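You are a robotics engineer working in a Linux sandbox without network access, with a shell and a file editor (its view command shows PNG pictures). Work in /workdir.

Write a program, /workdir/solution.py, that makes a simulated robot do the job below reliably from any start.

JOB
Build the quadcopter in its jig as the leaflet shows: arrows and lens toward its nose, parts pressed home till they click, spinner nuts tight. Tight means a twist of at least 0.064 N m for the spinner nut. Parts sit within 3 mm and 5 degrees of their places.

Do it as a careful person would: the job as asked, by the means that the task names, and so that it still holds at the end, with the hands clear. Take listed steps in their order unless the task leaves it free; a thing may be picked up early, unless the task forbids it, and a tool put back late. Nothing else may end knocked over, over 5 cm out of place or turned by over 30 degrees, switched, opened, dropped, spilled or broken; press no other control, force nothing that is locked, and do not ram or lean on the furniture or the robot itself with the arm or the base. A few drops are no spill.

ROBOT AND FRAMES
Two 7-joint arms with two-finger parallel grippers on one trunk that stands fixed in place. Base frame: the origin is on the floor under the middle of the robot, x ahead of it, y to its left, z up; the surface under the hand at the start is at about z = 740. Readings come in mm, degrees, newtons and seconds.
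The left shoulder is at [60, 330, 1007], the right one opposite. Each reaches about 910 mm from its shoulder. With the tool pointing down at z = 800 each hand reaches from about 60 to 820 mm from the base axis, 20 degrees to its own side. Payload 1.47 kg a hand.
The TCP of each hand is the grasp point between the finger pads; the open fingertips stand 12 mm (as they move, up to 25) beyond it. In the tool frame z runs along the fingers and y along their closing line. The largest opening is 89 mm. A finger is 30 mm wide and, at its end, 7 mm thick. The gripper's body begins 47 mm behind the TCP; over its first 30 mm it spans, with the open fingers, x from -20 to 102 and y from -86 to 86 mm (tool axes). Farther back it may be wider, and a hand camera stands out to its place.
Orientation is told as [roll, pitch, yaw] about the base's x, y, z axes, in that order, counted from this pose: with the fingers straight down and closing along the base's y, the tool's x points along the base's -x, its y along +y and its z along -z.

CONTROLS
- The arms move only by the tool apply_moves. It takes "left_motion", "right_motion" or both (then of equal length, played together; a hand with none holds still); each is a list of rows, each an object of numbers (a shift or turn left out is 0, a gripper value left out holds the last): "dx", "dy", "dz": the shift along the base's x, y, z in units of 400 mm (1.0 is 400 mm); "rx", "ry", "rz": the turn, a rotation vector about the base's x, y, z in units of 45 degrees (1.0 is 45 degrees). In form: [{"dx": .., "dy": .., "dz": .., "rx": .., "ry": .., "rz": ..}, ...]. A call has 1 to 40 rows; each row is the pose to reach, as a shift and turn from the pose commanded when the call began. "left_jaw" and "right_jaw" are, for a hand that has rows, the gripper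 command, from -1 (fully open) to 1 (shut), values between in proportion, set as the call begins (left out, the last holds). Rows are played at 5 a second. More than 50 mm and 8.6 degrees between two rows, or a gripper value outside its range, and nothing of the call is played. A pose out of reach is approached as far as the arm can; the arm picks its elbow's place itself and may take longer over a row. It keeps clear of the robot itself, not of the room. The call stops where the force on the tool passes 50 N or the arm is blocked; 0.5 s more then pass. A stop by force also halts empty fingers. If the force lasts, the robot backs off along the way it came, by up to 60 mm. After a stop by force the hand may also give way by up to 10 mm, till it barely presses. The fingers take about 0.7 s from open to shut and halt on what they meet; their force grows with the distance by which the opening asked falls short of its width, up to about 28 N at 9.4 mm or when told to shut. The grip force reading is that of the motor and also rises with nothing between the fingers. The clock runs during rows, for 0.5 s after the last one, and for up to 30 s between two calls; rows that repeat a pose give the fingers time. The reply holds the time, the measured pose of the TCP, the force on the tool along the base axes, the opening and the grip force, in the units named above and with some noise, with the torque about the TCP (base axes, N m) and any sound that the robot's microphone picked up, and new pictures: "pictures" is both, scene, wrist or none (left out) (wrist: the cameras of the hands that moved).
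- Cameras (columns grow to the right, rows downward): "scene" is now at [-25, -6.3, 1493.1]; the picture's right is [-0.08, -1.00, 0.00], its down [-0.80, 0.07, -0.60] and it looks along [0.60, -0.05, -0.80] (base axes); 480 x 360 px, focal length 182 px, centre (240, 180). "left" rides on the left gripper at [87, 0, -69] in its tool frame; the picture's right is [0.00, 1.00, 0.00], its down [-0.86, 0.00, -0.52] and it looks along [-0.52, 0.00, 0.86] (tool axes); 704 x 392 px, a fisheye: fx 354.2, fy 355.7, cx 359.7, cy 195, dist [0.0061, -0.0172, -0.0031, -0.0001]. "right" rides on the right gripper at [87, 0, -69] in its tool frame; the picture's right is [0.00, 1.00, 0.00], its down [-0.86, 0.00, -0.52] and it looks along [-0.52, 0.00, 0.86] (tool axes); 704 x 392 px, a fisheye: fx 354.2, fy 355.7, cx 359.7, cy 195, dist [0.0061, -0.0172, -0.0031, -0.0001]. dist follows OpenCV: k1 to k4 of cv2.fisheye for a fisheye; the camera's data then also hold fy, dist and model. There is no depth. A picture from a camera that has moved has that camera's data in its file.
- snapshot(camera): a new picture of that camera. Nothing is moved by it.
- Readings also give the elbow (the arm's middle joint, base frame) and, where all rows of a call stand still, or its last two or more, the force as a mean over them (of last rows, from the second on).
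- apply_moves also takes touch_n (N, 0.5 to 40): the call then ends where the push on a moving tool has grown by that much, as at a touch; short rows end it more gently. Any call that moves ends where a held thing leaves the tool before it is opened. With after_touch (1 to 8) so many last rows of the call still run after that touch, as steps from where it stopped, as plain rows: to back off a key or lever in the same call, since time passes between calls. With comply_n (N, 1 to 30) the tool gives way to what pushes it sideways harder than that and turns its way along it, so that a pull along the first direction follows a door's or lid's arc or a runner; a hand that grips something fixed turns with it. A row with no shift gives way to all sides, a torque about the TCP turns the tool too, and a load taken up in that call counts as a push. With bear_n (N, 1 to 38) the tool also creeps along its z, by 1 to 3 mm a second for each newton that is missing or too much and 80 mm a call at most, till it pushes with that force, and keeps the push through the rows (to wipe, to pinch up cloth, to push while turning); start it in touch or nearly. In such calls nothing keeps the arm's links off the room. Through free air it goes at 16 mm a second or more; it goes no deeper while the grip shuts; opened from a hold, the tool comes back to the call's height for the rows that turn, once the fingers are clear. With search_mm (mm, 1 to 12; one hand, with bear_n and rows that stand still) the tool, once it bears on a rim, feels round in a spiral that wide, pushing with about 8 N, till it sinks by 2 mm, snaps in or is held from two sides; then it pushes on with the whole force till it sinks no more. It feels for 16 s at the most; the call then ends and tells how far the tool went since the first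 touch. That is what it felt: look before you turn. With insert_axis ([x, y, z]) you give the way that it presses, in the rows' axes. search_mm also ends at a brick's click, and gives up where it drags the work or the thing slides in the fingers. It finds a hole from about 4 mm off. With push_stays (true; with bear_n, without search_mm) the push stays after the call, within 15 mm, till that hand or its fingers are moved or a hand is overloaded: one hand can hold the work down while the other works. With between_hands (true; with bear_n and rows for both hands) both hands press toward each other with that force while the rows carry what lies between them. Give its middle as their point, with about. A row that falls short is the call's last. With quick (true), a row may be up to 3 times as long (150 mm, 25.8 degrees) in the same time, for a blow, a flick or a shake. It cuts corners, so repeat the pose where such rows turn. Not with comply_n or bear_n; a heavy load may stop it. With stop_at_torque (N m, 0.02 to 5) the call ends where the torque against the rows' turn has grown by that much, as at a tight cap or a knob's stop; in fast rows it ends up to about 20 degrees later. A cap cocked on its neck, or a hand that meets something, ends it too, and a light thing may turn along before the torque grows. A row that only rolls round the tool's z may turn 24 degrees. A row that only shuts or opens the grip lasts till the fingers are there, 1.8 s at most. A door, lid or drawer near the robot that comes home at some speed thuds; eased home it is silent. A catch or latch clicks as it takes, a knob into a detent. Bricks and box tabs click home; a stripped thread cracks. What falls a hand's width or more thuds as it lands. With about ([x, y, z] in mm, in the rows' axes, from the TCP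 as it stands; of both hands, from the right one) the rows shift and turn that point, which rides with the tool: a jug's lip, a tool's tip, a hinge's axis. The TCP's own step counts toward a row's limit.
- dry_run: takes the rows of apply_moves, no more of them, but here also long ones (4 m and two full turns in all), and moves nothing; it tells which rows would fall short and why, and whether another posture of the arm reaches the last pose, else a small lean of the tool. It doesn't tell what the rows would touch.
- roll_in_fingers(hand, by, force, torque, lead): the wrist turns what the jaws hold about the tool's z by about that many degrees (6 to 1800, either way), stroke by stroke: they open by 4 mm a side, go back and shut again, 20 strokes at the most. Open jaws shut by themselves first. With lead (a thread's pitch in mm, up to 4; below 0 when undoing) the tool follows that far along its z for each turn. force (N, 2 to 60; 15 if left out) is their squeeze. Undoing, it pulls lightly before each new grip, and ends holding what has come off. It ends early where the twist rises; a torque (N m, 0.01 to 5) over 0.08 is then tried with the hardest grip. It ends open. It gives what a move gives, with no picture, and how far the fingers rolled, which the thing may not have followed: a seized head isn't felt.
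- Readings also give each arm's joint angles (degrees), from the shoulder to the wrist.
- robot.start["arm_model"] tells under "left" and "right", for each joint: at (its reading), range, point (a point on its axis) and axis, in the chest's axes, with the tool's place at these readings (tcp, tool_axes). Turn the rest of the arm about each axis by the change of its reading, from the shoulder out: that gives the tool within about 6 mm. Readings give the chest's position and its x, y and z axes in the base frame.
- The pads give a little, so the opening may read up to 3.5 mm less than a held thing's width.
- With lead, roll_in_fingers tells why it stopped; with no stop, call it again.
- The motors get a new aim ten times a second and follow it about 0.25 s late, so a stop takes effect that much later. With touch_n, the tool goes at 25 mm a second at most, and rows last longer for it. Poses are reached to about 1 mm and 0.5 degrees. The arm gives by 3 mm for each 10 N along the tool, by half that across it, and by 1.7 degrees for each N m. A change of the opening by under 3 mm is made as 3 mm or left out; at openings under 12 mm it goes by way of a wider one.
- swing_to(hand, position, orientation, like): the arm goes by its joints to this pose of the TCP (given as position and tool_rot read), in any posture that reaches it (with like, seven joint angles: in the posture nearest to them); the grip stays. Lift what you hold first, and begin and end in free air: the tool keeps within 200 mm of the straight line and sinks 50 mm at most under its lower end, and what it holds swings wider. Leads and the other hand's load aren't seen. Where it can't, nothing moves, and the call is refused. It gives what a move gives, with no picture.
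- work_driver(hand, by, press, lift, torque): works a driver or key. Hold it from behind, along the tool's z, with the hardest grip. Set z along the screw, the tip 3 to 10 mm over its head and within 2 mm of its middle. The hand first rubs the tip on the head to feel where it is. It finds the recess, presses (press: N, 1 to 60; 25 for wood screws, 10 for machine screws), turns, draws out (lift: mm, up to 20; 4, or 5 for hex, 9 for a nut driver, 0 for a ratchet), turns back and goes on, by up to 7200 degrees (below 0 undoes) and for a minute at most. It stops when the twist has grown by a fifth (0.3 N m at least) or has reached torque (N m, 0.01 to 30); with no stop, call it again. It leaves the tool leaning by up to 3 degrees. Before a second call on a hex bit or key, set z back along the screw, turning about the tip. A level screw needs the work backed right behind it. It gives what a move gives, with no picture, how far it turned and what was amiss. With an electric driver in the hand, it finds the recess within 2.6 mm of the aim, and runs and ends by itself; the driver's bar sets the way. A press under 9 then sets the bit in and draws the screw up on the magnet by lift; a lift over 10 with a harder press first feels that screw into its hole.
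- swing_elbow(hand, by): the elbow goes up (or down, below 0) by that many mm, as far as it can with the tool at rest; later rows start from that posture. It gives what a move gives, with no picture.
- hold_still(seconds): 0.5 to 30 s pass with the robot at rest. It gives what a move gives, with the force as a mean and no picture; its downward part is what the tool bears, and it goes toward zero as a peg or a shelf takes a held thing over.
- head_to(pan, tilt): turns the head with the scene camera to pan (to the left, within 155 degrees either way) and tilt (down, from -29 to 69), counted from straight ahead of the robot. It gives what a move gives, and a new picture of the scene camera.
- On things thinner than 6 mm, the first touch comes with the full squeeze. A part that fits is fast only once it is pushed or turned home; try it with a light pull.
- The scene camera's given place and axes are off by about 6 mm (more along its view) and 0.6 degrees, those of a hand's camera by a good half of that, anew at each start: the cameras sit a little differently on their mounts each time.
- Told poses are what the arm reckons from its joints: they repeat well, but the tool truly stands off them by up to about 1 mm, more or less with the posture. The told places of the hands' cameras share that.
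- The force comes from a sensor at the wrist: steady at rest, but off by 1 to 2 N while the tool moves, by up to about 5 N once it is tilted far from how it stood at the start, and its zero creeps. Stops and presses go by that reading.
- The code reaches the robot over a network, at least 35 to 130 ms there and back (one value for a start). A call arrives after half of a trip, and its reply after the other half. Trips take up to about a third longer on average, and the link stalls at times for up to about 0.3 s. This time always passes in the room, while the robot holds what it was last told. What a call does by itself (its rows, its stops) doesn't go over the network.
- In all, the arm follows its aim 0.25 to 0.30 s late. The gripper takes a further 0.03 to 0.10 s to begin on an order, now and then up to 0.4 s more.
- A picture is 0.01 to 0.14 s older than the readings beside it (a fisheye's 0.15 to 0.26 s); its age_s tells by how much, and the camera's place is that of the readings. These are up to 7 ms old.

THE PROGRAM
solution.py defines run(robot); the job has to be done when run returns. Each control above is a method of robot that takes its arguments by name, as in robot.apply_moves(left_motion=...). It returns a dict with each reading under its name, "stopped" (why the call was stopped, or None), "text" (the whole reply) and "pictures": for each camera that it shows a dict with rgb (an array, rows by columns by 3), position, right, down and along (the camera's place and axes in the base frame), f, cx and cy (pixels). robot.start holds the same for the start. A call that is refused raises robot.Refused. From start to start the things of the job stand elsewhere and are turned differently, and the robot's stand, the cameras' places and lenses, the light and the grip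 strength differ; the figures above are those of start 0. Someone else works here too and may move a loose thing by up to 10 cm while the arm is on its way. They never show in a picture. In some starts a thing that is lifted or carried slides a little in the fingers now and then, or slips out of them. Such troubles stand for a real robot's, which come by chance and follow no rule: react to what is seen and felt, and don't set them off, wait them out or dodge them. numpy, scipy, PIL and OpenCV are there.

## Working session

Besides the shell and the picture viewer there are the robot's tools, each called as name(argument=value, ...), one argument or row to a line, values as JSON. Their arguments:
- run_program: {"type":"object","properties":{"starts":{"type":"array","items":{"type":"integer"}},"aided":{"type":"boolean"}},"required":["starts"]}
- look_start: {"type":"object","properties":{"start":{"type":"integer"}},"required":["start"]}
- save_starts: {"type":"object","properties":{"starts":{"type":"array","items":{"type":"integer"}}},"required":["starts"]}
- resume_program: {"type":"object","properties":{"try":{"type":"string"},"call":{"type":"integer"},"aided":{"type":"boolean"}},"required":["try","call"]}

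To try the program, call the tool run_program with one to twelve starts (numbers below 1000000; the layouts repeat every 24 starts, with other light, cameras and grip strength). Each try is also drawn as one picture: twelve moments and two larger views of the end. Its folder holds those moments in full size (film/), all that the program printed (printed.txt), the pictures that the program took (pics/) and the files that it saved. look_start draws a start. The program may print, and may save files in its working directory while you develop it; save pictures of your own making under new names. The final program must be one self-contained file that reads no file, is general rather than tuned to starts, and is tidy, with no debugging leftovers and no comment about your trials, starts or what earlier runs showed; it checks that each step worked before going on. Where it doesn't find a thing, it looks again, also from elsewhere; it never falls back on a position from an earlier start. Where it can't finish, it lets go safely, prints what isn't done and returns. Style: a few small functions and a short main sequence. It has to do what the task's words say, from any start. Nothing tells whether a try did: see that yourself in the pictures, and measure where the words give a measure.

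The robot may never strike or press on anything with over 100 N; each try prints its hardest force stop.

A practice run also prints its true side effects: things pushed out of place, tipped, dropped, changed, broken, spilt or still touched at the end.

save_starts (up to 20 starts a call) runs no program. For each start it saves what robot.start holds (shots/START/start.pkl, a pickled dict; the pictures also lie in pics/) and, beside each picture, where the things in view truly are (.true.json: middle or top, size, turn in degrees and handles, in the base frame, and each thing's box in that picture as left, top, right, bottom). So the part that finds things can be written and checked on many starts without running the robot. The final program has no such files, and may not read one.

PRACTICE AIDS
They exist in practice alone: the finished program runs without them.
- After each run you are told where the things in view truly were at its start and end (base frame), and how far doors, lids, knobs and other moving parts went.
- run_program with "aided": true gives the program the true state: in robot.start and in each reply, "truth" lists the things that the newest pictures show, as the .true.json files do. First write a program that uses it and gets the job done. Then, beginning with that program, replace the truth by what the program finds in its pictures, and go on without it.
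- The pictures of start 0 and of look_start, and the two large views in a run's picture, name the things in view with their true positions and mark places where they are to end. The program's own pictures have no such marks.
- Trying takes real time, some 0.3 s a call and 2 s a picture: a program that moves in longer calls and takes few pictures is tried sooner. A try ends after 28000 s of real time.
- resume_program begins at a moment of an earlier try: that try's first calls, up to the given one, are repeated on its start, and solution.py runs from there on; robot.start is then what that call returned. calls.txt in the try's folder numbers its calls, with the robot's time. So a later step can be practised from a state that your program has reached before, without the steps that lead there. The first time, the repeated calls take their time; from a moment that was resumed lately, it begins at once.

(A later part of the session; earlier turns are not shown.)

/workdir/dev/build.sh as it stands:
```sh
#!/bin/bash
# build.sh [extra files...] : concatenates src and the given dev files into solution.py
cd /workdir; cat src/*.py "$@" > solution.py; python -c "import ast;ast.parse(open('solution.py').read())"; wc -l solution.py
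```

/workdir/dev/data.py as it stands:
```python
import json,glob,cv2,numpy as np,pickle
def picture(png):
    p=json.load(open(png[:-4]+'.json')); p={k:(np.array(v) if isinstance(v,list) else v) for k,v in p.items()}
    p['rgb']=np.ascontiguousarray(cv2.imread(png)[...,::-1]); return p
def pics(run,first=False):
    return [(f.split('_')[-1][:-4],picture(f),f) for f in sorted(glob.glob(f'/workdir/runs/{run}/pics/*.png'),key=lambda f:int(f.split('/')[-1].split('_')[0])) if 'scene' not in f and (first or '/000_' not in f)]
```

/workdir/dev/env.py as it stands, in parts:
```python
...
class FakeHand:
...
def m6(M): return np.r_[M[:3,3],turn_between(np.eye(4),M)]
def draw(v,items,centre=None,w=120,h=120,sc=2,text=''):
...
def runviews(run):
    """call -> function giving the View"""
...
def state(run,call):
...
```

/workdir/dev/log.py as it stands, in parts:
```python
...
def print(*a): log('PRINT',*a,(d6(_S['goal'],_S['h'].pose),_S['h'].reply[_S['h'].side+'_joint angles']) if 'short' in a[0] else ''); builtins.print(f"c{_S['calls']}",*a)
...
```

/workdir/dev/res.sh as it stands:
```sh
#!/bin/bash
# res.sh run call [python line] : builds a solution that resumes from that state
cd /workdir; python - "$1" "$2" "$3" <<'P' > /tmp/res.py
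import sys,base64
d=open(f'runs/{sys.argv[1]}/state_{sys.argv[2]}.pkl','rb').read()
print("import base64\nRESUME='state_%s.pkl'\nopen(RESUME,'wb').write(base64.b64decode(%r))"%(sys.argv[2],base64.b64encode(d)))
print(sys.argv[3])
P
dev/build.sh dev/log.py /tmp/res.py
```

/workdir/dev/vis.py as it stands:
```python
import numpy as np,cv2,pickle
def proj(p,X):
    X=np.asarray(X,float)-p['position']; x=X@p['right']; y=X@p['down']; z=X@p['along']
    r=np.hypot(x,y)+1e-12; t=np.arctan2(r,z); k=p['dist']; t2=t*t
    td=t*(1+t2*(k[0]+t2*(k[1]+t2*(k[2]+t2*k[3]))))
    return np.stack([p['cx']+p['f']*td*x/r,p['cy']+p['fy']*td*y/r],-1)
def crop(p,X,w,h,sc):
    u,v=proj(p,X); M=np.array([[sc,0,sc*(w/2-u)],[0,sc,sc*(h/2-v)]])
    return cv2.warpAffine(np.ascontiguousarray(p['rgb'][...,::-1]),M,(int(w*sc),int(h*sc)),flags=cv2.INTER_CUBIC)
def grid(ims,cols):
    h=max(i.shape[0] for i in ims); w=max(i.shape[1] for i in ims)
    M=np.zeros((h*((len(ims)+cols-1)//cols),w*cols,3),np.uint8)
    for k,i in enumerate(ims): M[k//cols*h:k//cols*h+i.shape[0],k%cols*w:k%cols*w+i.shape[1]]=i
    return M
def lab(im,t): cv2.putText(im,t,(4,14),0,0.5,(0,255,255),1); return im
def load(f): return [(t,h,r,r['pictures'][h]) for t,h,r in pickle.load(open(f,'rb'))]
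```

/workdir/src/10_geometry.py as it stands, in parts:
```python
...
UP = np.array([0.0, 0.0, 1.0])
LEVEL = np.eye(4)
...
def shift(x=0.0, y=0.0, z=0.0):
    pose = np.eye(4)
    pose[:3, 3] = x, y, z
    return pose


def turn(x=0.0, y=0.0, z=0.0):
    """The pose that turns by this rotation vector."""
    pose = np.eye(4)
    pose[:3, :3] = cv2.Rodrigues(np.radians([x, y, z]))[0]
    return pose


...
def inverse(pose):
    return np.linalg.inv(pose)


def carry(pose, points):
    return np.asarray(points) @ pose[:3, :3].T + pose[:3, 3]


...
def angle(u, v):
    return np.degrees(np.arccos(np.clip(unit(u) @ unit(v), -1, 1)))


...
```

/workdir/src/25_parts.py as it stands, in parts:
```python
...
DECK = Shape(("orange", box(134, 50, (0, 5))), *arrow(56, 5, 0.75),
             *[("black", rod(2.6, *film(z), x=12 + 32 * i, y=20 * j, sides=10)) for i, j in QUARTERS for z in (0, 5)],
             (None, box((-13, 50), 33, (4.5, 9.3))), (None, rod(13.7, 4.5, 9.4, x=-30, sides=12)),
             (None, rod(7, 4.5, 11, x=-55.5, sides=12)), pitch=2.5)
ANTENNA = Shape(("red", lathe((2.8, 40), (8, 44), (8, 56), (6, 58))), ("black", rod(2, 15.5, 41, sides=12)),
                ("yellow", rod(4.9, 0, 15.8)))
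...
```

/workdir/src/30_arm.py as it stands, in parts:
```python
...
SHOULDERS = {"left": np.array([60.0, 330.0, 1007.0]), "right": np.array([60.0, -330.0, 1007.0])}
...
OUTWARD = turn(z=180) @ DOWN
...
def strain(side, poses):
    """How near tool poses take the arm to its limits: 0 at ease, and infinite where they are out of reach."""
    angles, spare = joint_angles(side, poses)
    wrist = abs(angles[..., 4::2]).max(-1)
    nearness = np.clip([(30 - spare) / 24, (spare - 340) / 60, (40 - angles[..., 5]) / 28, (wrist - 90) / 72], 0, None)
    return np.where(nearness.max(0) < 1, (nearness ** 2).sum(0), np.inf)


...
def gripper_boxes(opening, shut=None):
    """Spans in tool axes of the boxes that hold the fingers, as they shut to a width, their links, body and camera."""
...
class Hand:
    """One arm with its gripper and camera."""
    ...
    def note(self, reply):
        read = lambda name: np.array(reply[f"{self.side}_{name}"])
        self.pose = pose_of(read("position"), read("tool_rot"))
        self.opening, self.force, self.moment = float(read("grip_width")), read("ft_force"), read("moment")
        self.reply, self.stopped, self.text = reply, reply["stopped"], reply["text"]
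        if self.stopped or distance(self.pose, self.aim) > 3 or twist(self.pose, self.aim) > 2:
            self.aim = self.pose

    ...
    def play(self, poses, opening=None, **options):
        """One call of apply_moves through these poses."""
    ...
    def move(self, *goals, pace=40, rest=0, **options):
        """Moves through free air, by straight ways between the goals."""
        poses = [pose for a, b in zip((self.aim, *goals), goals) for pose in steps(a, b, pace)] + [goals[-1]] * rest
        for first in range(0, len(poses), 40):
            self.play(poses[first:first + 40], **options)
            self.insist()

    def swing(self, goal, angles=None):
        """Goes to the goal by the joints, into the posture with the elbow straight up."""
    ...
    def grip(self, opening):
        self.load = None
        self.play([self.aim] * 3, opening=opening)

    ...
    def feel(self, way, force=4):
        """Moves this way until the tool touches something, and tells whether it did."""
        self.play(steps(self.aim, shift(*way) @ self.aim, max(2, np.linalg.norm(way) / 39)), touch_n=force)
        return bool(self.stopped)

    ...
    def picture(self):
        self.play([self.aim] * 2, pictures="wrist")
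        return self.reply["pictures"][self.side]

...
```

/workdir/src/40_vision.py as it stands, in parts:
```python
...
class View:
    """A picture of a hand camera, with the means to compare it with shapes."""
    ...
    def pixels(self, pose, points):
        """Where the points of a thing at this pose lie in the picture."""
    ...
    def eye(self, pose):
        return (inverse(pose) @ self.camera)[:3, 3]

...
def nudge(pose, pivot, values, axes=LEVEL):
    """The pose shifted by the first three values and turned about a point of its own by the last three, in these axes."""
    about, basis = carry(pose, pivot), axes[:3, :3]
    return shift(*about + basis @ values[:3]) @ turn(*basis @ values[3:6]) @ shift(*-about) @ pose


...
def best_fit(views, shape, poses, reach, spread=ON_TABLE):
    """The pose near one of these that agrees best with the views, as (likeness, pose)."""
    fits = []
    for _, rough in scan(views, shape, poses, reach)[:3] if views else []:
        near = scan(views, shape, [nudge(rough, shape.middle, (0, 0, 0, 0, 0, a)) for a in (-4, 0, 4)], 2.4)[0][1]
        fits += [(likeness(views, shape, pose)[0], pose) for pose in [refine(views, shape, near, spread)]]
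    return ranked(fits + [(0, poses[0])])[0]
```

resume_program(
  try="021_start1",
  call=440,
  aided=true,
)

```text
start 1: the program ran to its end; ended at 802 s after 9 calls; force stops 0; side effects: none; picture: runs/026_start1/film.png
truly, at the start (base frame, mm): green propeller middle [579.0, -243.0, 753.0], turned -102.0 degrees; pink propeller middle [686.0, -240.0, 750.0], turned -105.0 degrees; green propeller middle [632.0, -215.0, 750.0], turned -91.0 degrees; pink propeller middle [710.0, -235.0, 760.0], turned -85.0 degrees; speed controller middle [691.0, 248.0, 744.0], turned -160.0 degrees; brushless motor middle [452.0, -98.0, 752.0], turned 166.0 degrees; spinner nut middle [479.0, -322.0, 748.0], turned -116.0 degrees; brushless motor middle [768.0, -407.0, 752.0], turned -64.0 degrees; spinner nut middle [487.0, -185.0, 748.0], turned -100.0 degrees; brushless motor middle [766.0, -157.0, 752.0], turned -141.0 degrees; spinner nut middle [787.0, -335.0, 748.0], turned -20.0 degrees; brushless motor middle [705.0, -390.0, 752.0], turned 1.0 degrees; spinner nut middle [751.0, -283.0, 748.0], turned -80.0 degrees; flight controller middle [412.0, 143.0, 744.0], turned 38.0 degrees; nose camera middle [740.0, 131.0, 750.0], turned -131.0 degrees; radio receiver middle [593.0, 260.0, 749.0], turned -70.0 degrees
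truly, at the end (base frame, mm): green propeller middle [579.0, -243.0, 753.0], turned -102.0 degrees; pink propeller middle [686.0, -240.0, 750.0], turned -105.0 degrees; green propeller middle [632.0, -215.0, 750.0], turned -91.0 degrees; pink propeller middle [710.0, -235.0, 760.0], turned -85.0 degrees; speed controller middle [664.0, -30.0, 775.0], turned -90.0 degrees; brushless motor middle [599.0, -104.0, 786.0], turned -22.0 degrees; spinner nut middle [479.0, -322.0, 748.0], turned -116.0 degrees; brushless motor middle [599.0, 44.0, 786.0], turned -34.0 degrees; spinner nut middle [491.0, -186.0, 748.0], turned -10.0 degrees; brushless motor middle [731.0, -104.0, 786.0], turned -141.0 degrees; spinner nut middle [787.0, -335.0, 748.0], turned -20.0 degrees; brushless motor middle [731.0, 44.0, 786.0], turned -63.0 degrees; spinner nut middle [751.0, -283.0, 748.0], turned -80.0 degrees; flight controller middle [665.0, -30.0, 783.0], turned -90.0 degrees; nose camera middle [611.0, -30.0, 779.0], turned -90.0 degrees; radio receiver middle [714.0, -30.0, 777.0], turned 90.0 degrees
22 [717.7 -15.8 854.2] [-5.3 -1.5 21.1] [-0.16, -0.4, 0.3] 15.7 None : snap [([676.0, -29.0, 799.0], 1), ([734.0, -30.0, 827.0], 1), ([790.0, 310.0, 787.0], 0)]
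1 [716.2 -16.2 855. ] [-2.9 -0.1  2.9] [0.1, -0.34, 0.36] 15.7 None  [([676.0, -30.0, 799.0], 0), ([733.0, -30.0, 827.0], 0), ([790.0, 310.0, 787.0], 0)]
open [715.9 -16.4 854.2] [-2.9 -0.6  0.1] [0.15, -0.18, 0.34] 26.3 None  [([676.0, -30.0, 799.0], 0), ([733.0, -30.0, 827.0], 0), ([790.0, 310.0, 787.0], 0)]
free [683.   11.5 878.7] [-2.9 -0.7 -0.1] [0.14, -0.2, 0.35] 26.3 None  [([676.0, -30.0, 799.0], 0)]
free [683.   11.5 878.7] [-2.9 -0.7  0. ] [0.15, -0.19, 0.36] 26.3 None  [([676.0, -30.0, 799.0], 0)]
free [651.9  11.1 878.3] [-3.  -0.5 -0.1] [0.13, -0.2, 0.35] 26.3 None  []
```

```bash
cd /workdir; rm -f v/a.png; cat > /tmp/a.py <<'P'
exec(open('/workdir/dev/env.py').read())
ims=[]
b=state('022_start1',500); F=b.frame.pose
for run,cs in (('021_start1',(437,447)),('022_start1',(466,476,481,491,516))):
  V=runviews(run)
  for c in cs:
    v=V[c](); D=F@shift(-12,0,53.5); A=F@shift(-67.5,0,58.5)
    s,p=best_fit([v],DECK,[nudge(D,(-20,0,0),(0,0,0,*(F[:3,1]*a))) for a in (-6,-3,0,3)],2,(1,1,2,3,3,1))
    print(c,round(s,2),m6(inverse(D)@p))
    ims.append(draw(v,[(DECK,D),(ANTENNA,A)],carry(F,(-35,0,75)),w=300,h=250,sc=1.2,text=str(c)))
cv2.imwrite('v/a.png',grid(ims,4))
P
python /tmp/a.py
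```

```text
437 0.79 [ 1.34 -2.62  0.74 -0.02 -1.34 -2.31]
447 0.97 [ 0.49 -0.62 -0.53  0.12 -0.44 -0.99]
466 0.78 [ 1.15 -0.3   1.14  0.11 -4.44  0.82]
476 0.74 [ 0.89  0.02  1.61  0.15 -4.41 -0.46]
481 0.65 [ 0.55  0.38  0.57 -0.67 -5.16 -0.29]
491 0.64 [ 0.42  0.09  1.55  1.3  -5.07 -0.51]
516 0.5 [ 0.26  0.02 -0.31 -0.36 -0.19 -0.1 ]
```

View /workdir/v/a.png

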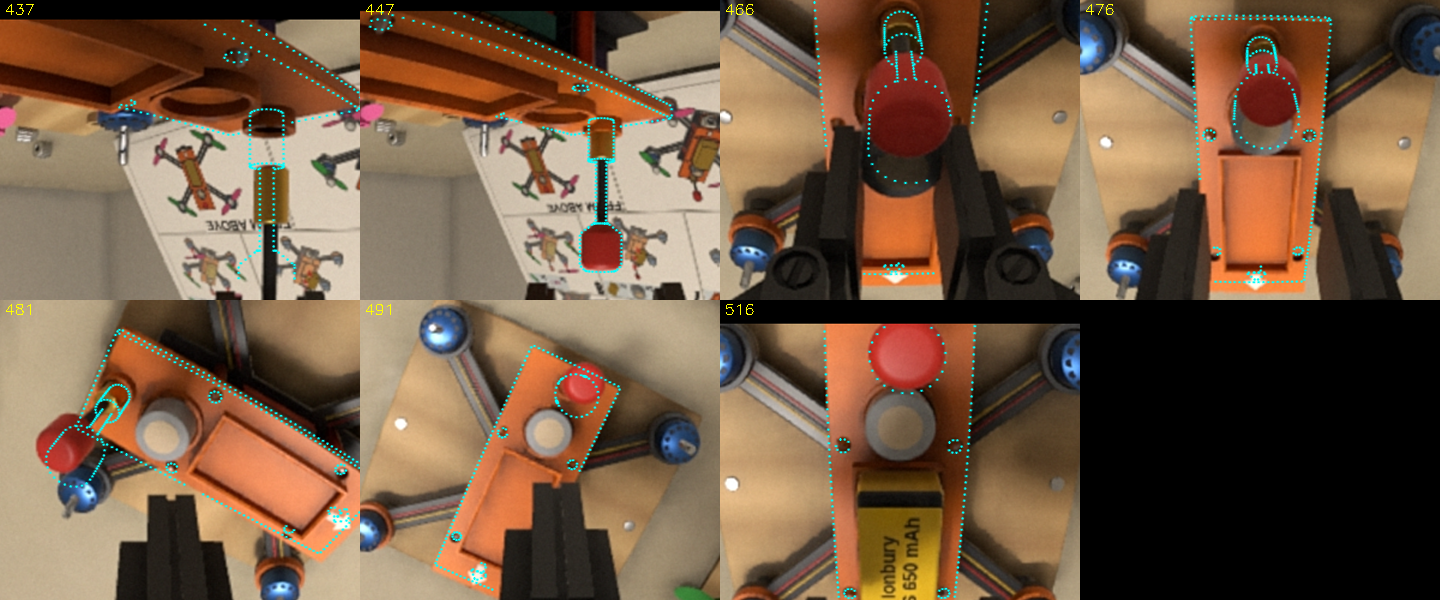

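```bash
cd /workdir; cat > /tmp/y.py <<'P'
class Spy2:
    def __init__(s,r): s.r=r; s.Refused=r.Refused; s.start=r.start; s.n=0; r.head_to(pan=0,tilt=2)
    def __getattr__(s,n):
        f=getattr(s.r,n)
        def g(**k):
            side=k.get('hand') or ('left' if 'left_motion' in k else 'right')
            r=f(**k); t=s.r.snapshot(camera='scene')['truth']; s.n+=1
            builtins.print(n[:5],np.round(r[side+'_position']),np.round(r[side+'_tool_rot']),[(x['centre'],x['tilt']) for x in t if 'video' in x['name'] and x['centre'][1]<200])
            if s.n>19: raise SystemError
            return r
        return g
_run3=run
def run(robot): _run3(Spy2(robot))
P
dev/res.sh 022_start1 445 "$(cat /tmp/y.py)"
```

```text
1629 solution.py
```

resume_program(
  try="022_start1",
  call=445,
  aided=true,
)

```text
start 1: the program ran to its end; ended at 837 s after 41 calls; force stops 0; side effects: quad gps is still touched; picture: runs/027_start1/film.png
truly, at the start (base frame, mm): green propeller middle [579.0, -243.0, 753.0], turned -102.0 degrees; pink propeller middle [686.0, -240.0, 750.0], turned -105.0 degrees; green propeller middle [632.0, -215.0, 750.0], turned -91.0 degrees; pink propeller middle [710.0, -235.0, 760.0], turned -85.0 degrees; speed controller middle [691.0, 248.0, 744.0], turned -160.0 degrees; brushless motor middle [452.0, -98.0, 752.0], turned 166.0 degrees; spinner nut middle [479.0, -322.0, 748.0], turned -116.0 degrees; brushless motor middle [768.0, -407.0, 752.0], turned -64.0 degrees; spinner nut middle [487.0, -185.0, 748.0], turned -100.0 degrees; brushless motor middle [766.0, -157.0, 752.0], turned -141.0 degrees; spinner nut middle [787.0, -335.0, 748.0], turned -20.0 degrees; brushless motor middle [705.0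, -390.0, 752.0], turned 1.0 degrees; spinner nut middle [751.0, -283.0, 748.0], turned -80.0 degrees; flight controller middle [412.0, 143.0, 744.0], turned 38.0 degrees; nose camera middle [740.0, 131.0, 750.0], turned -131.0 degrees; radio receiver middle [593.0, 260.0, 749.0], turned -70.0 degrees
truly, at the end (base frame, mm): green propeller middle [579.0, -243.0, 753.0], turned -102.0 degrees; pink propeller middle [686.0, -240.0, 750.0], turned -105.0 degrees; green propeller middle [632.0, -215.0, 750.0], turned -91.0 degrees; pink propeller middle [710.0, -235.0, 760.0], turned -85.0 degrees; speed controller middle [664.0, -30.0, 775.0], turned -90.0 degrees; brushless motor middle [599.0, -104.0, 786.0], turned -22.0 degrees; spinner nut middle [479.0, -322.0, 748.0], turned -116.0 degrees; brushless motor middle [599.0, 44.0, 786.0], turned -34.0 degrees; spinner nut middle [491.0, -186.0, 748.0], turned -10.0 degrees; brushless motor middle [731.0, -103.0, 786.0], turned -141.0 degrees; spinner nut middle [787.0, -335.0, 748.0], turned -20.0 degrees; brushless motor middle [731.0, 45.0, 786.0], turned -63.0 degrees; spinner nut middle [751.0, -283.0, 748.0], turned -80.0 degrees; flight controller middle [665.0, -29.0, 783.0], turned -90.0 degrees; nose camera middle [611.0, -30.0, 779.0], turned -90.0 degrees; radio receiver middle [714.0, -29.0, 777.0], turned 90.0 degrees
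apply [685.  11. 870.] [  0. -60. -40.] [([735.0, -29.0, 826.0], 5)]
apply [680.  15. 880.] [  0. -60. -40.] [([735.0, -29.0, 826.0], 5)]
swing [688. -26. 911.] [ 26. -49. -76.] [([735.0, -29.0, 826.0], 5)]
swing [ 620. -298.  857.] [ -1.   5. 115.] [([735.0, -29.0, 826.0], 5)]
swing [ 597. -326.  820.] [-0. -0. 91.] [([735.0, -29.0, 826.0], 5)]
apply [ 597. -326.  820.] [-0.  0. 91.] []
apply [ 597. -325.  800.] [ 0.  0. 90.] []
apply [ 597. -325.  800.] [ 0.  0. 90.] []
apply [ 597. -325.  771.] [ 0.  0. 90.] []
apply [ 597. -325.  771.] [ 0.  0. 90.] []
apply [ 597. -325.  795.] [ 0.  0. 90.] []
swing [ 630. -301.  824.] [-2.  0. 99.] []
swing [ 699. -185.  864.] [ -2.   1. 135.] []
swing [710. -60. 900.] [ -1.   2. 171.] []
swing [699. -31. 882.] [  0.  -0. 180.] []
apply [698. -31. 845.] [   0.   -0. -180.] []
apply [699. -30. 846.] [  -0.   -0. -180.] []
apply [699. -30. 870.] [  -0.   -0. -180.] []
apply [698. -30. 883.] [  -0.   -0. -180.] []
swing [ 693. -185.  845.] [ -0.  -0. 136.] []
^^^
  File "solution.py", line 1625, in g
    if s.n>19: raise SystemError
               ^^^^^^^^^^^^^^^^^
SystemError
```

```bash
cd /workdir; cat > /tmp/x.py <<'P'
def run(robot):
    h=Hand.__new__(Hand); h.robot,h.side,h.aim,h.load=robot,'right',LEVEL,None; h.note(robot.start)
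    np.set_printoptions(precision=1,suppress=True)
    def st(t): print(t,h.pose[:3,3],h.force,h.text.partition('heard')[2][:30].strip(),[(t['centre'],t['tilt']) for t in h.reply.get('truth',[]) if any(k in t['name'] for k in('deck','video'))])
    for f in (15,18,21,24,28,33):
        h.play([h.aim]*8,bear_n=f,comply_n=2,insert_axis=[0,0,-1],pictures='wrist'); st(f)
        h.play([h.aim]*8,bear_n=1,comply_n=1,insert_axis=[0,0,-1]); h.aim=h.pose
        h.play([h.aim]*6,bear_n=3,insert_axis=[0,0,1],pictures='wrist'); st('  pull'); h.aim=h.pose
        if h.pose[2,3]>860: break
P
dev/build.sh /tmp/x.py
```

```text
1525 solution.py
```

resume_program(
  try="021_start1",
  call=440,
  aided=true,
)

```text
start 1: the program ran to its end; ended at 796 s after 3 calls; force stops 0; side effects: quad aerial is still touched; picture: runs/028_start1/film.png
truly, at the start (base frame, mm): green propeller middle [579.0, -243.0, 753.0], turned -102.0 degrees; pink propeller middle [686.0, -240.0, 750.0], turned -105.0 degrees; green propeller middle [632.0, -215.0, 750.0], turned -91.0 degrees; pink propeller middle [710.0, -235.0, 760.0], turned -85.0 degrees; speed controller middle [691.0, 248.0, 744.0], turned -160.0 degrees; brushless motor middle [452.0, -98.0, 752.0], turned 166.0 degrees; spinner nut middle [479.0, -322.0, 748.0], turned -116.0 degrees; brushless motor middle [768.0, -407.0, 752.0], turned -64.0 degrees; spinner nut middle [487.0, -185.0, 748.0], turned -100.0 degrees; brushless motor middle [766.0, -157.0, 752.0], turned -141.0 degrees; spinner nut middle [787.0, -335.0, 748.0], turned -20.0 degrees; brushless motor middle [705.0, -390.0, 752.0], turned 1.0 degrees; spinner nut middle [751.0, -283.0, 748.0], turned -80.0 degrees; flight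 controller middle [412.0, 143.0, 744.0], turned 38.0 degrees; nose camera middle [740.0, 131.0, 750.0], turned -131.0 degrees; radio receiver middle [593.0, 260.0, 749.0], turned -70.0 degrees
truly, at the end (base frame, mm): green propeller middle [579.0, -243.0, 753.0], turned -102.0 degrees; pink propeller middle [686.0, -240.0, 750.0], turned -105.0 degrees; green propeller middle [632.0, -215.0, 750.0], turned -91.0 degrees; pink propeller middle [710.0, -235.0, 760.0], turned -85.0 degrees; speed controller middle [664.0, -30.0, 775.0], turned -90.0 degrees; brushless motor middle [599.0, -104.0, 786.0], turned -22.0 degrees; brushless motor middle [599.0, 44.0, 786.0], turned -34.0 degrees; spinner nut middle [491.0, -186.0, 748.0], turned -10.0 degrees; brushless motor middle [731.0, -104.0, 786.0], turned -141.0 degrees; spinner nut middle [787.0, -335.0, 748.0], turned -20.0 degrees; brushless motor middle [731.0, 44.0, 786.0], turned -63.0 degrees; spinner nut middle [751.0, -283.0, 748.0], turned -80.0 degrees; flight controller middle [665.0, -30.0, 783.0], turned -90.0 degrees; nose camera middle [611.0, -30.0, 779.0], turned -90.0 degrees; radio receiver middle [714.0, -30.0, 777.0], turned 90.0 degrees; top deck middle [676.0, -30.0, 799.0], turned -90.0 degrees
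15 [717.1 -15.6 855.8] [-5.3 -1.4 14.9]  [([676.0, -29.0, 799.0], 0), ([733.0, -30.0, 828.0], 1)]
  pull [716.1 -16.4 867.3] [-3.  -0.7  0. ]  [([676.0, -30.0, 799.0], 0)]
```

```bash
cd /workdir; cat > /tmp/x.py <<'P'
def run(robot):
    h=Hand.__new__(Hand); h.robot,h.side,h.aim,h.load=robot,'right',LEVEL,None; h.note(robot.start)
    np.set_printoptions(precision=1,suppress=True)
    def st(t): print(t,h.pose[:3,3],h.force,h.text.partition('heard')[2][:30].strip(),[(t['centre'],t['tilt']) for t in h.reply.get('truth',[]) if any(k in t['name'] for k in('deck','video')) and t['centre'][1]<200])
    def bear(f,c=2,**k): h.play([h.aim]*8,bear_n=f,comply_n=c,insert_axis=[0,0,-1],**k)
    for f in (10,12,14,16,18):
        bear(f); st(f)
        if 'snap' in h.text: break
    for f in (1,19,22,25,28,33):
        if f>1: bear(f,pictures='wrist'); st(f)
        bear(1,1); h.aim=h.pose
        h.feel(3*UP,4); s=h.stopped; h.picture(); st('  pull %s'%bool(s)); h.aim=h.pose
        if not s: break
P
dev/build.sh /tmp/x.py
```

```text
1529 solution.py
```

resume_program(
  try="021_start1",
  call=440,
  aided=true,
)

```text
start 1: the program ran to its end; ended at 803 s after 7 calls; force stops 0; side effects: quad aerial is still touched; picture: runs/029_start1/film.png
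truly, at the start (base frame, mm): green propeller middle [579.0, -243.0, 753.0], turned -102.0 degrees; pink propeller middle [686.0, -240.0, 750.0], turned -105.0 degrees; green propeller middle [632.0, -215.0, 750.0], turned -91.0 degrees; pink propeller middle [710.0, -235.0, 760.0], turned -85.0 degrees; speed controller middle [691.0, 248.0, 744.0], turned -160.0 degrees; brushless motor middle [452.0, -98.0, 752.0], turned 166.0 degrees; spinner nut middle [479.0, -322.0, 748.0], turned -116.0 degrees; brushless motor middle [768.0, -407.0, 752.0], turned -64.0 degrees; spinner nut middle [487.0, -185.0, 748.0], turned -100.0 degrees; brushless motor middle [766.0, -157.0, 752.0], turned -141.0 degrees; spinner nut middle [787.0, -335.0, 748.0], turned -20.0 degrees; brushless motor middle [705.0, -390.0, 752.0], turned 1.0 degrees; spinner nut middle [751.0, -283.0, 748.0], turned -80.0 degrees; flight controller middle [412.0, 143.0, 744.0], turned 38.0 degrees; nose camera middle [740.0, 131.0, 750.0], turned -131.0 degrees; radio receiver middle [593.0, 260.0, 749.0], turned -70.0 degrees
truly, at the end (base frame, mm): green propeller middle [579.0, -243.0, 753.0], turned -102.0 degrees; speed controller middle [664.0, -31.0, 776.0], turned -90.0 degrees; brushless motor middle [599.0, -104.0, 786.0], turned -22.0 degrees; brushless motor middle [599.0, 44.0, 786.0], turned -34.0 degrees; spinner nut middle [491.0, -186.0, 748.0], turned -10.0 degrees; brushless motor middle [731.0, -104.0, 787.0], turned -141.0 degrees; brushless motor middle [731.0, 44.0, 787.0], turned -63.0 degrees; flight controller middle [665.0, -30.0, 784.0], turned -90.0 degrees; nose camera middle [611.0, -30.0, 779.0], turned -90.0 degrees; radio receiver middle [714.0, -30.0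, 778.0], turned 90.0 degrees; top deck middle [676.0, -30.0, 799.0], turned -90.0 degrees; drone battery middle [457.0, 9.0, 751.0], turned 20.0 degrees; navigation puck middle [597.0, -333.0, 748.0], turned 173.0 degrees; video antenna middle [732.0, -30.0, 828.0], turned 128.0 degrees; quadcopter frame middle [665.0, -30.0, 776.0], turned -90.0 degrees; quadcopter leaflet middle [927.0, -68.0, 873.0], turned -90.0 degrees
10 [716.9 -16.3 856.4] [-5.  -0.5 10.6]  [([676.0, -29.0, 799.0], 0)]
12 [717.  -16.2 856.2] [-4.3 -0.6 12.3]  [([676.0, -29.0, 799.0], 0)]
14 [717.4 -16.2 856. ] [-4.7 -0.9 13.5]  [([676.0, -29.0, 799.0], 0)]
16 [717. -16. 855.] [-4.3 -1.3 15.4] : snap [([676.0, -29.0, 799.0], 0)]
  pull False [716.  -16.8 857.1] [-3.2 -0.5 -2.3]  [([676.0, -30.0, 799.0], 1), ([732.0, -30.0, 828.0], 0)]
```

```bash
cd /workdir; rm -f v/a.png; cat > /tmp/a.py <<'P'
exec(open('/workdir/dev/env.py').read())
L=np.array([927,-68,873.]); R=[]
for f in glob.glob('runs/0*_start1/pics/*.json'):
    if 'true' in f or 'scene' in f: continue
    m=json.load(open(f)); d=L-m['position']
    if angle(d,np.array(m['along']))<25: R.append((np.linalg.norm(d),f))
R.sort(); print(R[:6])
ims=[cv2.resize(cv2.imread(f[:-5]+'.png'),None,fx=1.4,fy=1.4,interpolation=cv2.INTER_CUBIC) for _,f in R[:2]]
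cv2.imwrite('v/a.png',grid(ims,1))
P
python /tmp/a.py
```

```text
[(224.23443089766565, 'runs/004_start1/pics/029_left.json'), (225.17630870053802, 'runs/004_start1/pics/033_left.json'), (227.3084688259547, 'runs/004_start1/pics/043_left.json'), (228.13929955183085, 'runs/004_start1/pics/047_left.json'), (234.25272677174965, 'runs/004_start1/pics/026_left.json'), (316.0368491173142, 'runs/026_start1/pics/492_right.json')]
```

View /workdir/v/a.png

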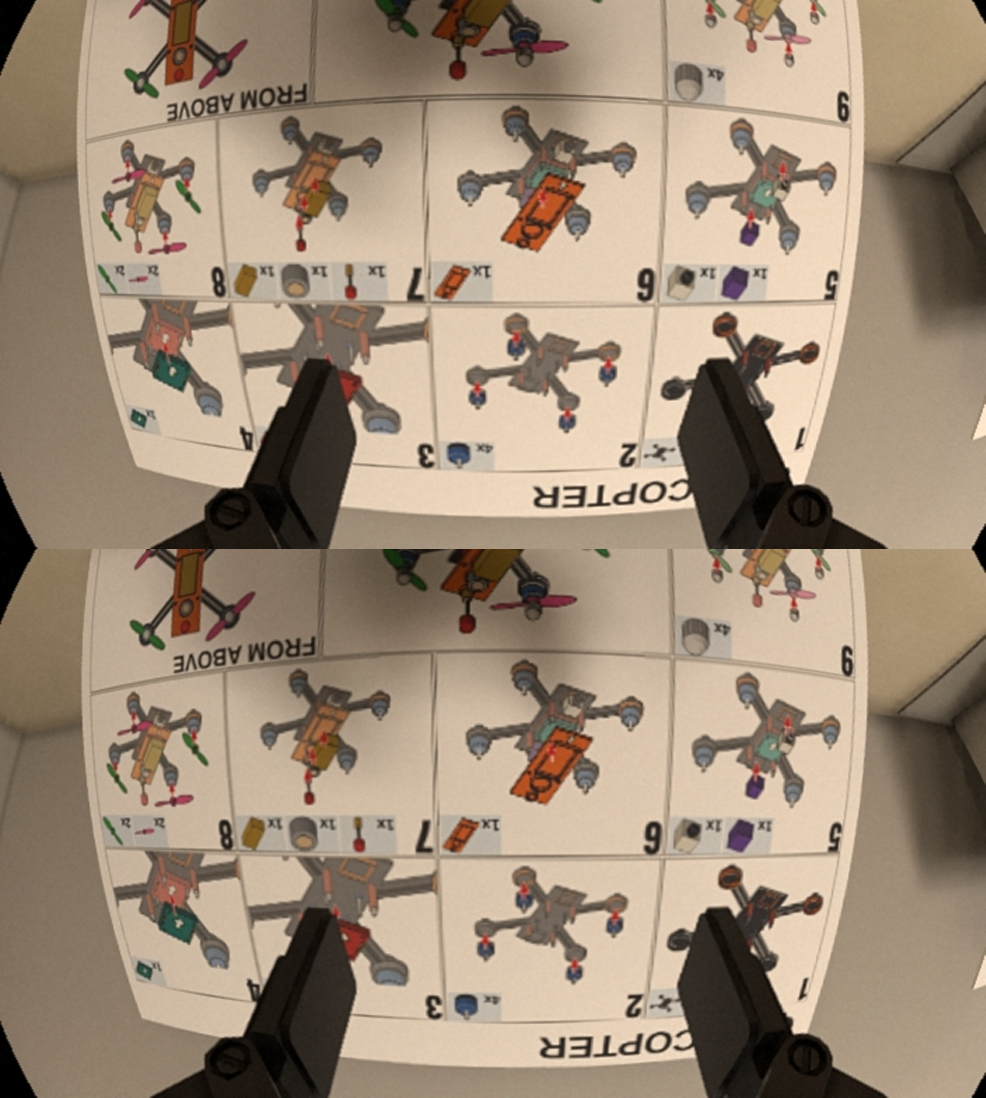

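```bash
cd /workdir; dev/lg 020_start1 0 460 150 | grep -B4 -A1 "press (" | grep -v "frame\|^--" | tail -42; grep -n "ESC\|esc" dev/x*.py | head
```

```text
c97] in hand [-1.3 0.4 0 0 -0.1 0 ] 0.60 [732.4 -104.5 803.8] truth[732 -104 804] yaw-141.0 tilt0
c99] feel False [729.1 -101.4 802 ] F[-1.6 -0.3 2.6] w24.1
c100] heard : snap
c101] press (22,) {} True [728.8 -102.1 799.6] F[2 0.6 1.2] w24.1
c101] withdraw; from aim [0.2 -0.4 -10.2]
c138] in hand [-2.5 0.8 0 -0.1 -0.8 0 ] 0.62 [596.6 -104.5 804.4] truth[598 -104 805] yaw-22.0 tilt1
c143] feel False [599.6 -103.4 802.2] F[-0.7 0.1 3 ] w23.5
c144] heard : snap
c145] press (22,) {} True [599.4 -103.2 799.9] F[-0.2 -0.2 2.8] w23.5
c145] withdraw; from aim [-0.5 0.2 -10.4]
c210] in hand [-0.5 0 0 0 0 0 ] 0.49 [731.3 44.1 804.4] truth[731 44 805] yaw-64.0 tilt0
c215] feel False [729 42.7 801.5] F[-0.4 -0.1 2.9] w23.5
c216] heard : snap
c217] press (22,) {} True [728.2 43.6 799.5] F[2.9 -1.1 1.5] w23.5
c217] withdraw; from aim [-0.2 0.5 -9.8]
c265] feel True [600.3 44.1 804.8] F[-0.3 -0.2 0.1] w24.1
c266] STOP left stopped in row 8 (left hand): it sank and bears again, or is held from two sides; the commanded pose is now the measured one [598.2 44
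c266] heard : snap
c266] search: stopped in row 8 (left hand): it sank and bears again, or is held from two sides; the commanded pose is now the measured one ['the left 
c267] press (12,) {'search_mm': 4} True [598.2 44.6 800.7] F[0.2 -0.4 0.8] w23.5
c267] withdraw; from aim [-1.3 0.5 -9.8]
c280] close True 39.7 [689.6 249.8 766.3] F[0 -0.6 0.5] w40.0
c286] in hand [-0.9 0.9 -0.1 0 0 0.1] 0.67 [663.5 -30.8 807.2] truth[665 -30 807] yaw-90.0 tilt0
c291] feel False [661.9 -29.8 797.4] F[-0.7 -0.1 2.4] w40.0
c293] press (10,) {} False [661.7 -29.3 797.3] F[0.7 -0.4 -0.1] w40.0
c293] withdraw; from aim [-0.7 0.4 -22.6]
c314] in hand [1.2 -0.2 4.3 -0.2 -0.9 0.4] 0.64 [663.7 -30.2 802.1] truth[664 -30 802] yaw-90.0 tilt2
c316] feel True [664.9 -29.7 810.5] F[-0.2 -0.4 1.2] w40.0
c317] heard : snap
c318] press (22,) {} True [664.2 -29 809.2] F[-0.4 -0.6 2.9] w40.0
c318] withdraw; from aim [-0.1 0.5 -14.1]
```

```bash
cd /workdir; cat > /tmp/x.py <<'P'
import pickle
def run(robot):
    L,R=[Hand(robot,s) for s in SHOULDERS]; out=[]
    cam=np.eye(4); cam[:3,0]=(-1,0,0); cam[:3,1]=(0,0,-1); cam[:3,2]=(0,-1,0); cam[:3,3]=(520,40,1000)
    best=min(((strain('left',cam@turn(z=a)@inverse(L.lens)),a) for a in (0,90,180,270,45,135,225,315))); print(best)
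    R.swing(shift(520,-260,900)@OUTWARD); L.swing(cam@turn(z=best[1])@inverse(L.lens)); R.grip(26)
    for roll in (0,90):
        R.move(shift(520,-260,900)@turn(z=roll)@OUTWARD); p=L.picture(); R.note(L.reply); out.append((p,R.pose,R.opening))
    pickle.dump(out,open('g.pkl','wb'))
P
dev/build.sh /tmp/x.py
```

```text
1525 solution.py
```

run_program(
  starts=[1],
)

```text
start 1: the program ran to its end; ended at 16 s after 7 calls; force stops 0; side effects: none; picture: runs/030_start1/film.png
truly, at the start (base frame, mm): green propeller middle [579.0, -243.0, 753.0], turned -102.0 degrees; pink propeller middle [686.0, -240.0, 750.0], turned -105.0 degrees; green propeller middle [632.0, -215.0, 750.0], turned -91.0 degrees; pink propeller middle [710.0, -235.0, 760.0], turned -85.0 degrees; speed controller middle [691.0, 248.0, 744.0], turned -160.0 degrees; brushless motor middle [452.0, -98.0, 752.0], turned 166.0 degrees; spinner nut middle [479.0, -322.0, 748.0], turned -116.0 degrees; brushless motor middle [768.0, -407.0, 752.0], turned -64.0 degrees; spinner nut middle [487.0, -185.0, 748.0], turned -100.0 degrees; brushless motor middle [766.0, -157.0, 752.0], turned -141.0 degrees; spinner nut middle [787.0, -335.0, 748.0], turned -20.0 degrees; brushless motor middle [705.0, -390.0, 752.0], turned 1.0 degrees; spinner nut middle [751.0, -283.0, 748.0], turned -80.0 degrees; flight controller middle [412.0, 143.0, 744.0], turned 38.0 degrees; nose camera middle [740.0, 131.0, 750.0], turned -131.0 degrees; radio receiver middle [593.0, 260.0, 749.0], turned -70.0 degrees
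truly, at the end (base frame, mm): green propeller middle [579.0, -243.0, 753.0], turned -102.0 degrees; pink propeller middle [686.0, -240.0, 750.0], turned -105.0 degrees; green propeller middle [632.0, -215.0, 750.0], turned -91.0 degrees; pink propeller middle [710.0, -235.0, 760.0], turned -85.0 degrees; speed controller middle [691.0, 248.0, 744.0], turned -160.0 degrees; brushless motor middle [452.0, -98.0, 752.0], turned 166.0 degrees; spinner nut middle [479.0, -322.0, 748.0], turned -116.0 degrees; brushless motor middle [768.0, -407.0, 752.0], turned -64.0 degrees; spinner nut middle [487.0, -185.0, 748.0], turned -100.0 degrees; brushless motor middle [766.0, -157.0, 752.0], turned -141.0 degrees; spinner nut middle [787.0, -335.0, 748.0], turned -20.0 degrees; brushless motor middle [705.0, -390.0, 752.0], turned 1.0 degrees; spinner nut middle [751.0, -283.0, 748.0], turned -80.0 degrees; flight controller middle [412.0, 143.0, 744.0], turned 38.0 degrees; top deck middle [616.0, 140.0, 755.0], turned -90.0 degrees; drone battery middle [457.0, 9.0, 751.0], turned 20.0 degrees
(array(0.), 180)
```

```bash
cd /workdir; rm -f v/a.png; cat > /tmp/a.py <<'P'
exec(open('/workdir/dev/env.py').read())
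ims=[]
for k,(p,pose,op) in enumerate(pickle.load(open('runs/030_start1/g.pkl','rb'))):
    h=FakeHand('left'); v=View(h,p,89)
    # rectified picture in the tool's plane that faces the camera
    a,z=np.meshgrid(np.arange(-130,130,.4),np.arange(-300,40,.4))
    P=np.dstack([a,0*a,z]) if k==0 else np.dstack([0*a,a,z])
    im=cv2.remap(np.ascontiguousarray(p['rgb'][...,::-1]),np.float32(v.pixels(pose,P)),None,cv2.INTER_CUBIC)
    im=(255*(im/255)**0.6).astype('u1')
    f=lambda a,z:(int((a+130)/.4),int((z+300)/.4))
    for s in gripper_boxes(op): cv2.rectangle(im,f(s[k][0],s[2][0]),f(s[k][1],s[2][1]),(255,255,0),1)
    for t in range(-120,121,20): cv2.putText(im,str(t),f(t-4,36),0,.35,(0,0,255)); cv2.line(im,f(t,24),f(t,30),(0,0,255))
    for t in range(-280,21,20): cv2.putText(im,str(t),f(-129,t),0,.35,(0,0,255))
    ims.append(im)
cv2.imwrite('v/a.png',np.hstack(ims))
P
python /tmp/a.py
```

```text
(no output)
```

View /workdir/v/a.png

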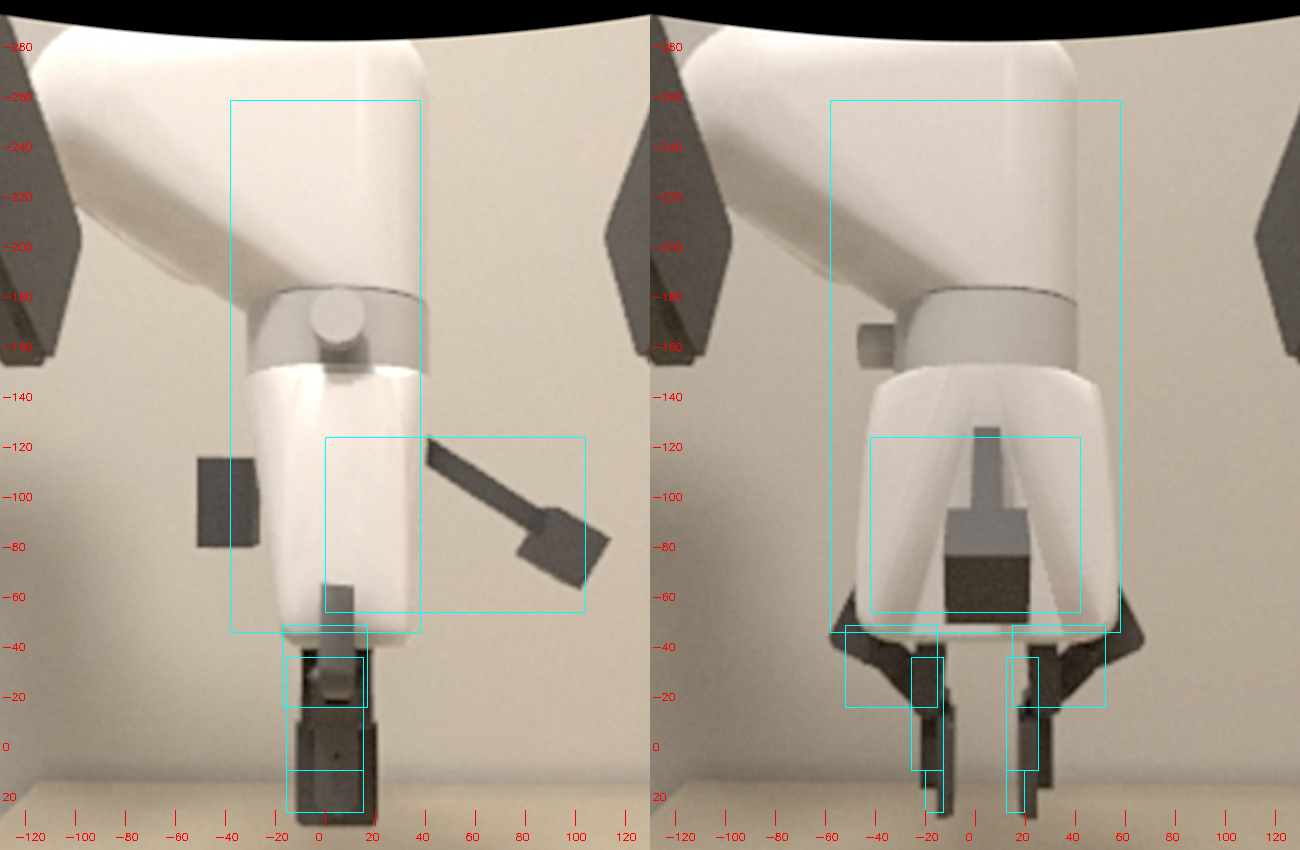

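```bash
cd /workdir; cat > /tmp/x.py <<'P'
def run(robot):
    h=Hand.__new__(Hand); h.robot,h.side,h.aim,h.load=robot,'right',LEVEL,None; h.note(robot.start)
    np.set_printoptions(precision=1,suppress=True)
    def st(t): print(t,h.pose[:3,3],h.force,h.text.partition('heard')[2][:30].strip(),[(t['centre'],t['tilt']) for t in h.reply.get('truth',[]) if any(k in t['name'] for k in('deck','video','receiver')) and t['centre'][1]<200])
    def bear(f,c=2,**k): h.play([h.aim]*8,bear_n=f,comply_n=c,insert_axis=[0,0,-1],**k)
    for f in (12,14,16,18,20,22,24,26,28,32):
        bear(f,pictures='wrist' if f>19 else 'none'); st(f)
        if 'snap' in h.text: print([k for k,v in h.reply.items() if 'snap' in str(v)])
    bear(1,1); h.aim=h.pose
    h.feel(5*UP,4); h.picture(); st('pull'); h.aim=h.pose
    h.feel(-7*UP,4)
    for f in (12,14,16,18): bear(f); st(f)
P
dev/build.sh /tmp/x.py
```

```text
1528 solution.py
```

resume_program(
  try="021_start1",
  call=440,
  aided=true,
)

```text
start 1: the program ran to its end; ended at 827 s after 18 calls; force stops 0; side effects: quad aerial is still touched; picture: runs/031_start1/film.png
truly, at the start (base frame, mm): green propeller middle [579.0, -243.0, 753.0], turned -102.0 degrees; pink propeller middle [686.0, -240.0, 750.0], turned -105.0 degrees; green propeller middle [632.0, -215.0, 750.0], turned -91.0 degrees; pink propeller middle [710.0, -235.0, 760.0], turned -85.0 degrees; speed controller middle [691.0, 248.0, 744.0], turned -160.0 degrees; brushless motor middle [452.0, -98.0, 752.0], turned 166.0 degrees; spinner nut middle [479.0, -322.0, 748.0], turned -116.0 degrees; brushless motor middle [768.0, -407.0, 752.0], turned -64.0 degrees; spinner nut middle [487.0, -185.0, 748.0], turned -100.0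 degrees; brushless motor middle [766.0, -157.0, 752.0], turned -141.0 degrees; spinner nut middle [787.0, -335.0, 748.0], turned -20.0 degrees; brushless motor middle [705.0, -390.0, 752.0], turned 1.0 degrees; spinner nut middle [751.0, -283.0, 748.0], turned -80.0 degrees; flight controller middle [412.0, 143.0, 744.0], turned 38.0 degrees; nose camera middle [740.0, 131.0, 750.0], turned -131.0 degrees; radio receiver middle [593.0, 260.0, 749.0], turned -70.0 degrees
truly, at the end (base frame, mm): green propeller middle [632.0, -215.0, 750.0], turned -91.0 degrees; speed controller middle [664.0, -31.0, 775.0], turned -90.0 degrees; brushless motor middle [599.0, -104.0, 786.0], turned -22.0 degrees; brushless motor middle [599.0, 44.0, 786.0], turned -34.0 degrees; spinner nut middle [491.0, -186.0, 748.0], turned -10.0 degrees; brushless motor middle [731.0, 44.0, 786.0], turned -63.0 degrees; flight controller middle [665.0, -30.0, 783.0], turned -90.0 degrees; nose camera middle [611.0, -30.0, 779.0], turned -90.0 degrees; radio receiver middle [714.0, -30.0, 777.0], turned 90.0 degrees; top deck middle [676.0, -30.0, 799.0], turned -90.0 degrees; drone battery middle [457.0, 9.0, 751.0], turned 20.0 degrees; video antenna middle [733.0, -30.0, 827.0], turned 128.0 degrees; quadcopter frame middle [665.0, -30.0, 776.0], turned -90.0 degrees; quadcopter leaflet middle [927.0, -68.0, 873.0], turned -90.0 degrees; round cell middle [560.0, 375.0, 754.0], turned -90.0 degrees; whip antenna middle [790.0, 310.0, 787.0], turned -90.0 degrees
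12 [717.1 -16.2 856.3] [-5.1 -0.7 11.8]  [([714.0, -29.0, 777.0], 0), ([676.0, -29.0, 799.0], 0)]
14 [717.4 -16.2 856.1] [-4.2 -0.9 13.5]  [([714.0, -29.0, 777.0], 0), ([676.0, -29.0, 799.0], 0)]
16 [717.2 -16.  854.8] [-5.5 -1.4 15.9] : snap [([714.0, -29.0, 777.0], 0), ([676.0, -29.0, 799.0], 0)]
['text', 'heard']
18 [716.7 -15.6 854.6] [-4.6 -0.9 18.1]  [([714.0, -29.0, 777.0], 0), ([676.0, -29.0, 799.0], 0)]
20 [716.7 -15.6 854.5] [-4.7 -1.1 19.3]  [([714.0, -29.0, 777.0], 0), ([676.0, -29.0, 799.0], 0), ([733.0, -30.0, 827.0], 0)]
22 [716.9 -15.6 854.4] [-5.3 -1.4 21.4]  [([714.0, -29.0, 777.0], 0), ([676.0, -29.0, 799.0], 0), ([734.0, -30.0, 827.0], 0)]
24 [716.7 -15.6 854.4] [-4.5 -0.6 23. ]  [([714.0, -29.0, 777.0], 0), ([676.0, -29.0, 799.0], 0), ([733.0, -30.0, 827.0], 0)]
26 [716.9 -15.6 854.2] [-4.7 -0.7 25.3]  [([714.0, -29.0, 777.0], 0), ([676.0, -29.0, 799.0], 0), ([733.0, -30.0, 827.0], 0)]
28 [717.2 -15.8 852.6] [-4.7 -1.  27.4]  [([714.0, -29.0, 777.0], 0), ([677.0, -29.0, 799.0], 0), ([734.0, -30.0, 827.0], 0)]
32 [716.7 -15.6 842. ] [-4.4 -1.  26.1]  [([714.0, -29.0, 777.0], 0), ([676.0, -29.0, 799.0], 0), ([733.0, -30.0, 827.0], 0)]
pull [715.4 -16.  845.6] [-4.  -0.5 -2.8]  [([714.0, -30.0, 779.0], 1), ([676.0, -30.0, 800.0], 1), ([732.0, -30.0, 830.0], 1)]
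12 [716.  -16.1 843.1] [-4.5 -1.1 11.4]  [([714.0, -30.0, 777.0], 0), ([676.0, -30.0, 799.0], 0), ([733.0, -30.0, 827.0], 0)]
14 [716.  -16.1 843.1] [-5.1 -1.2 13.6]  [([714.0, -30.0, 777.0], 0), ([676.0, -30.0, 799.0], 0), ([733.0, -30.0, 827.0], 0)]
16 [716.1 -16.4 842.8] [-4.2 -1.3 15.6]  [([714.0, -30.0, 777.0], 0), ([676.0, -30.0, 799.0], 0), ([733.0, -30.0, 827.0], 0)]
18 [716.5 -16.4 842.7] [-4.9 -1.8 17.9]  [([714.0, -30.0, 777.0], 0), ([676.0, -30.0, 799.0], 0), ([733.0, -30.0, 827.0], 0)]
```

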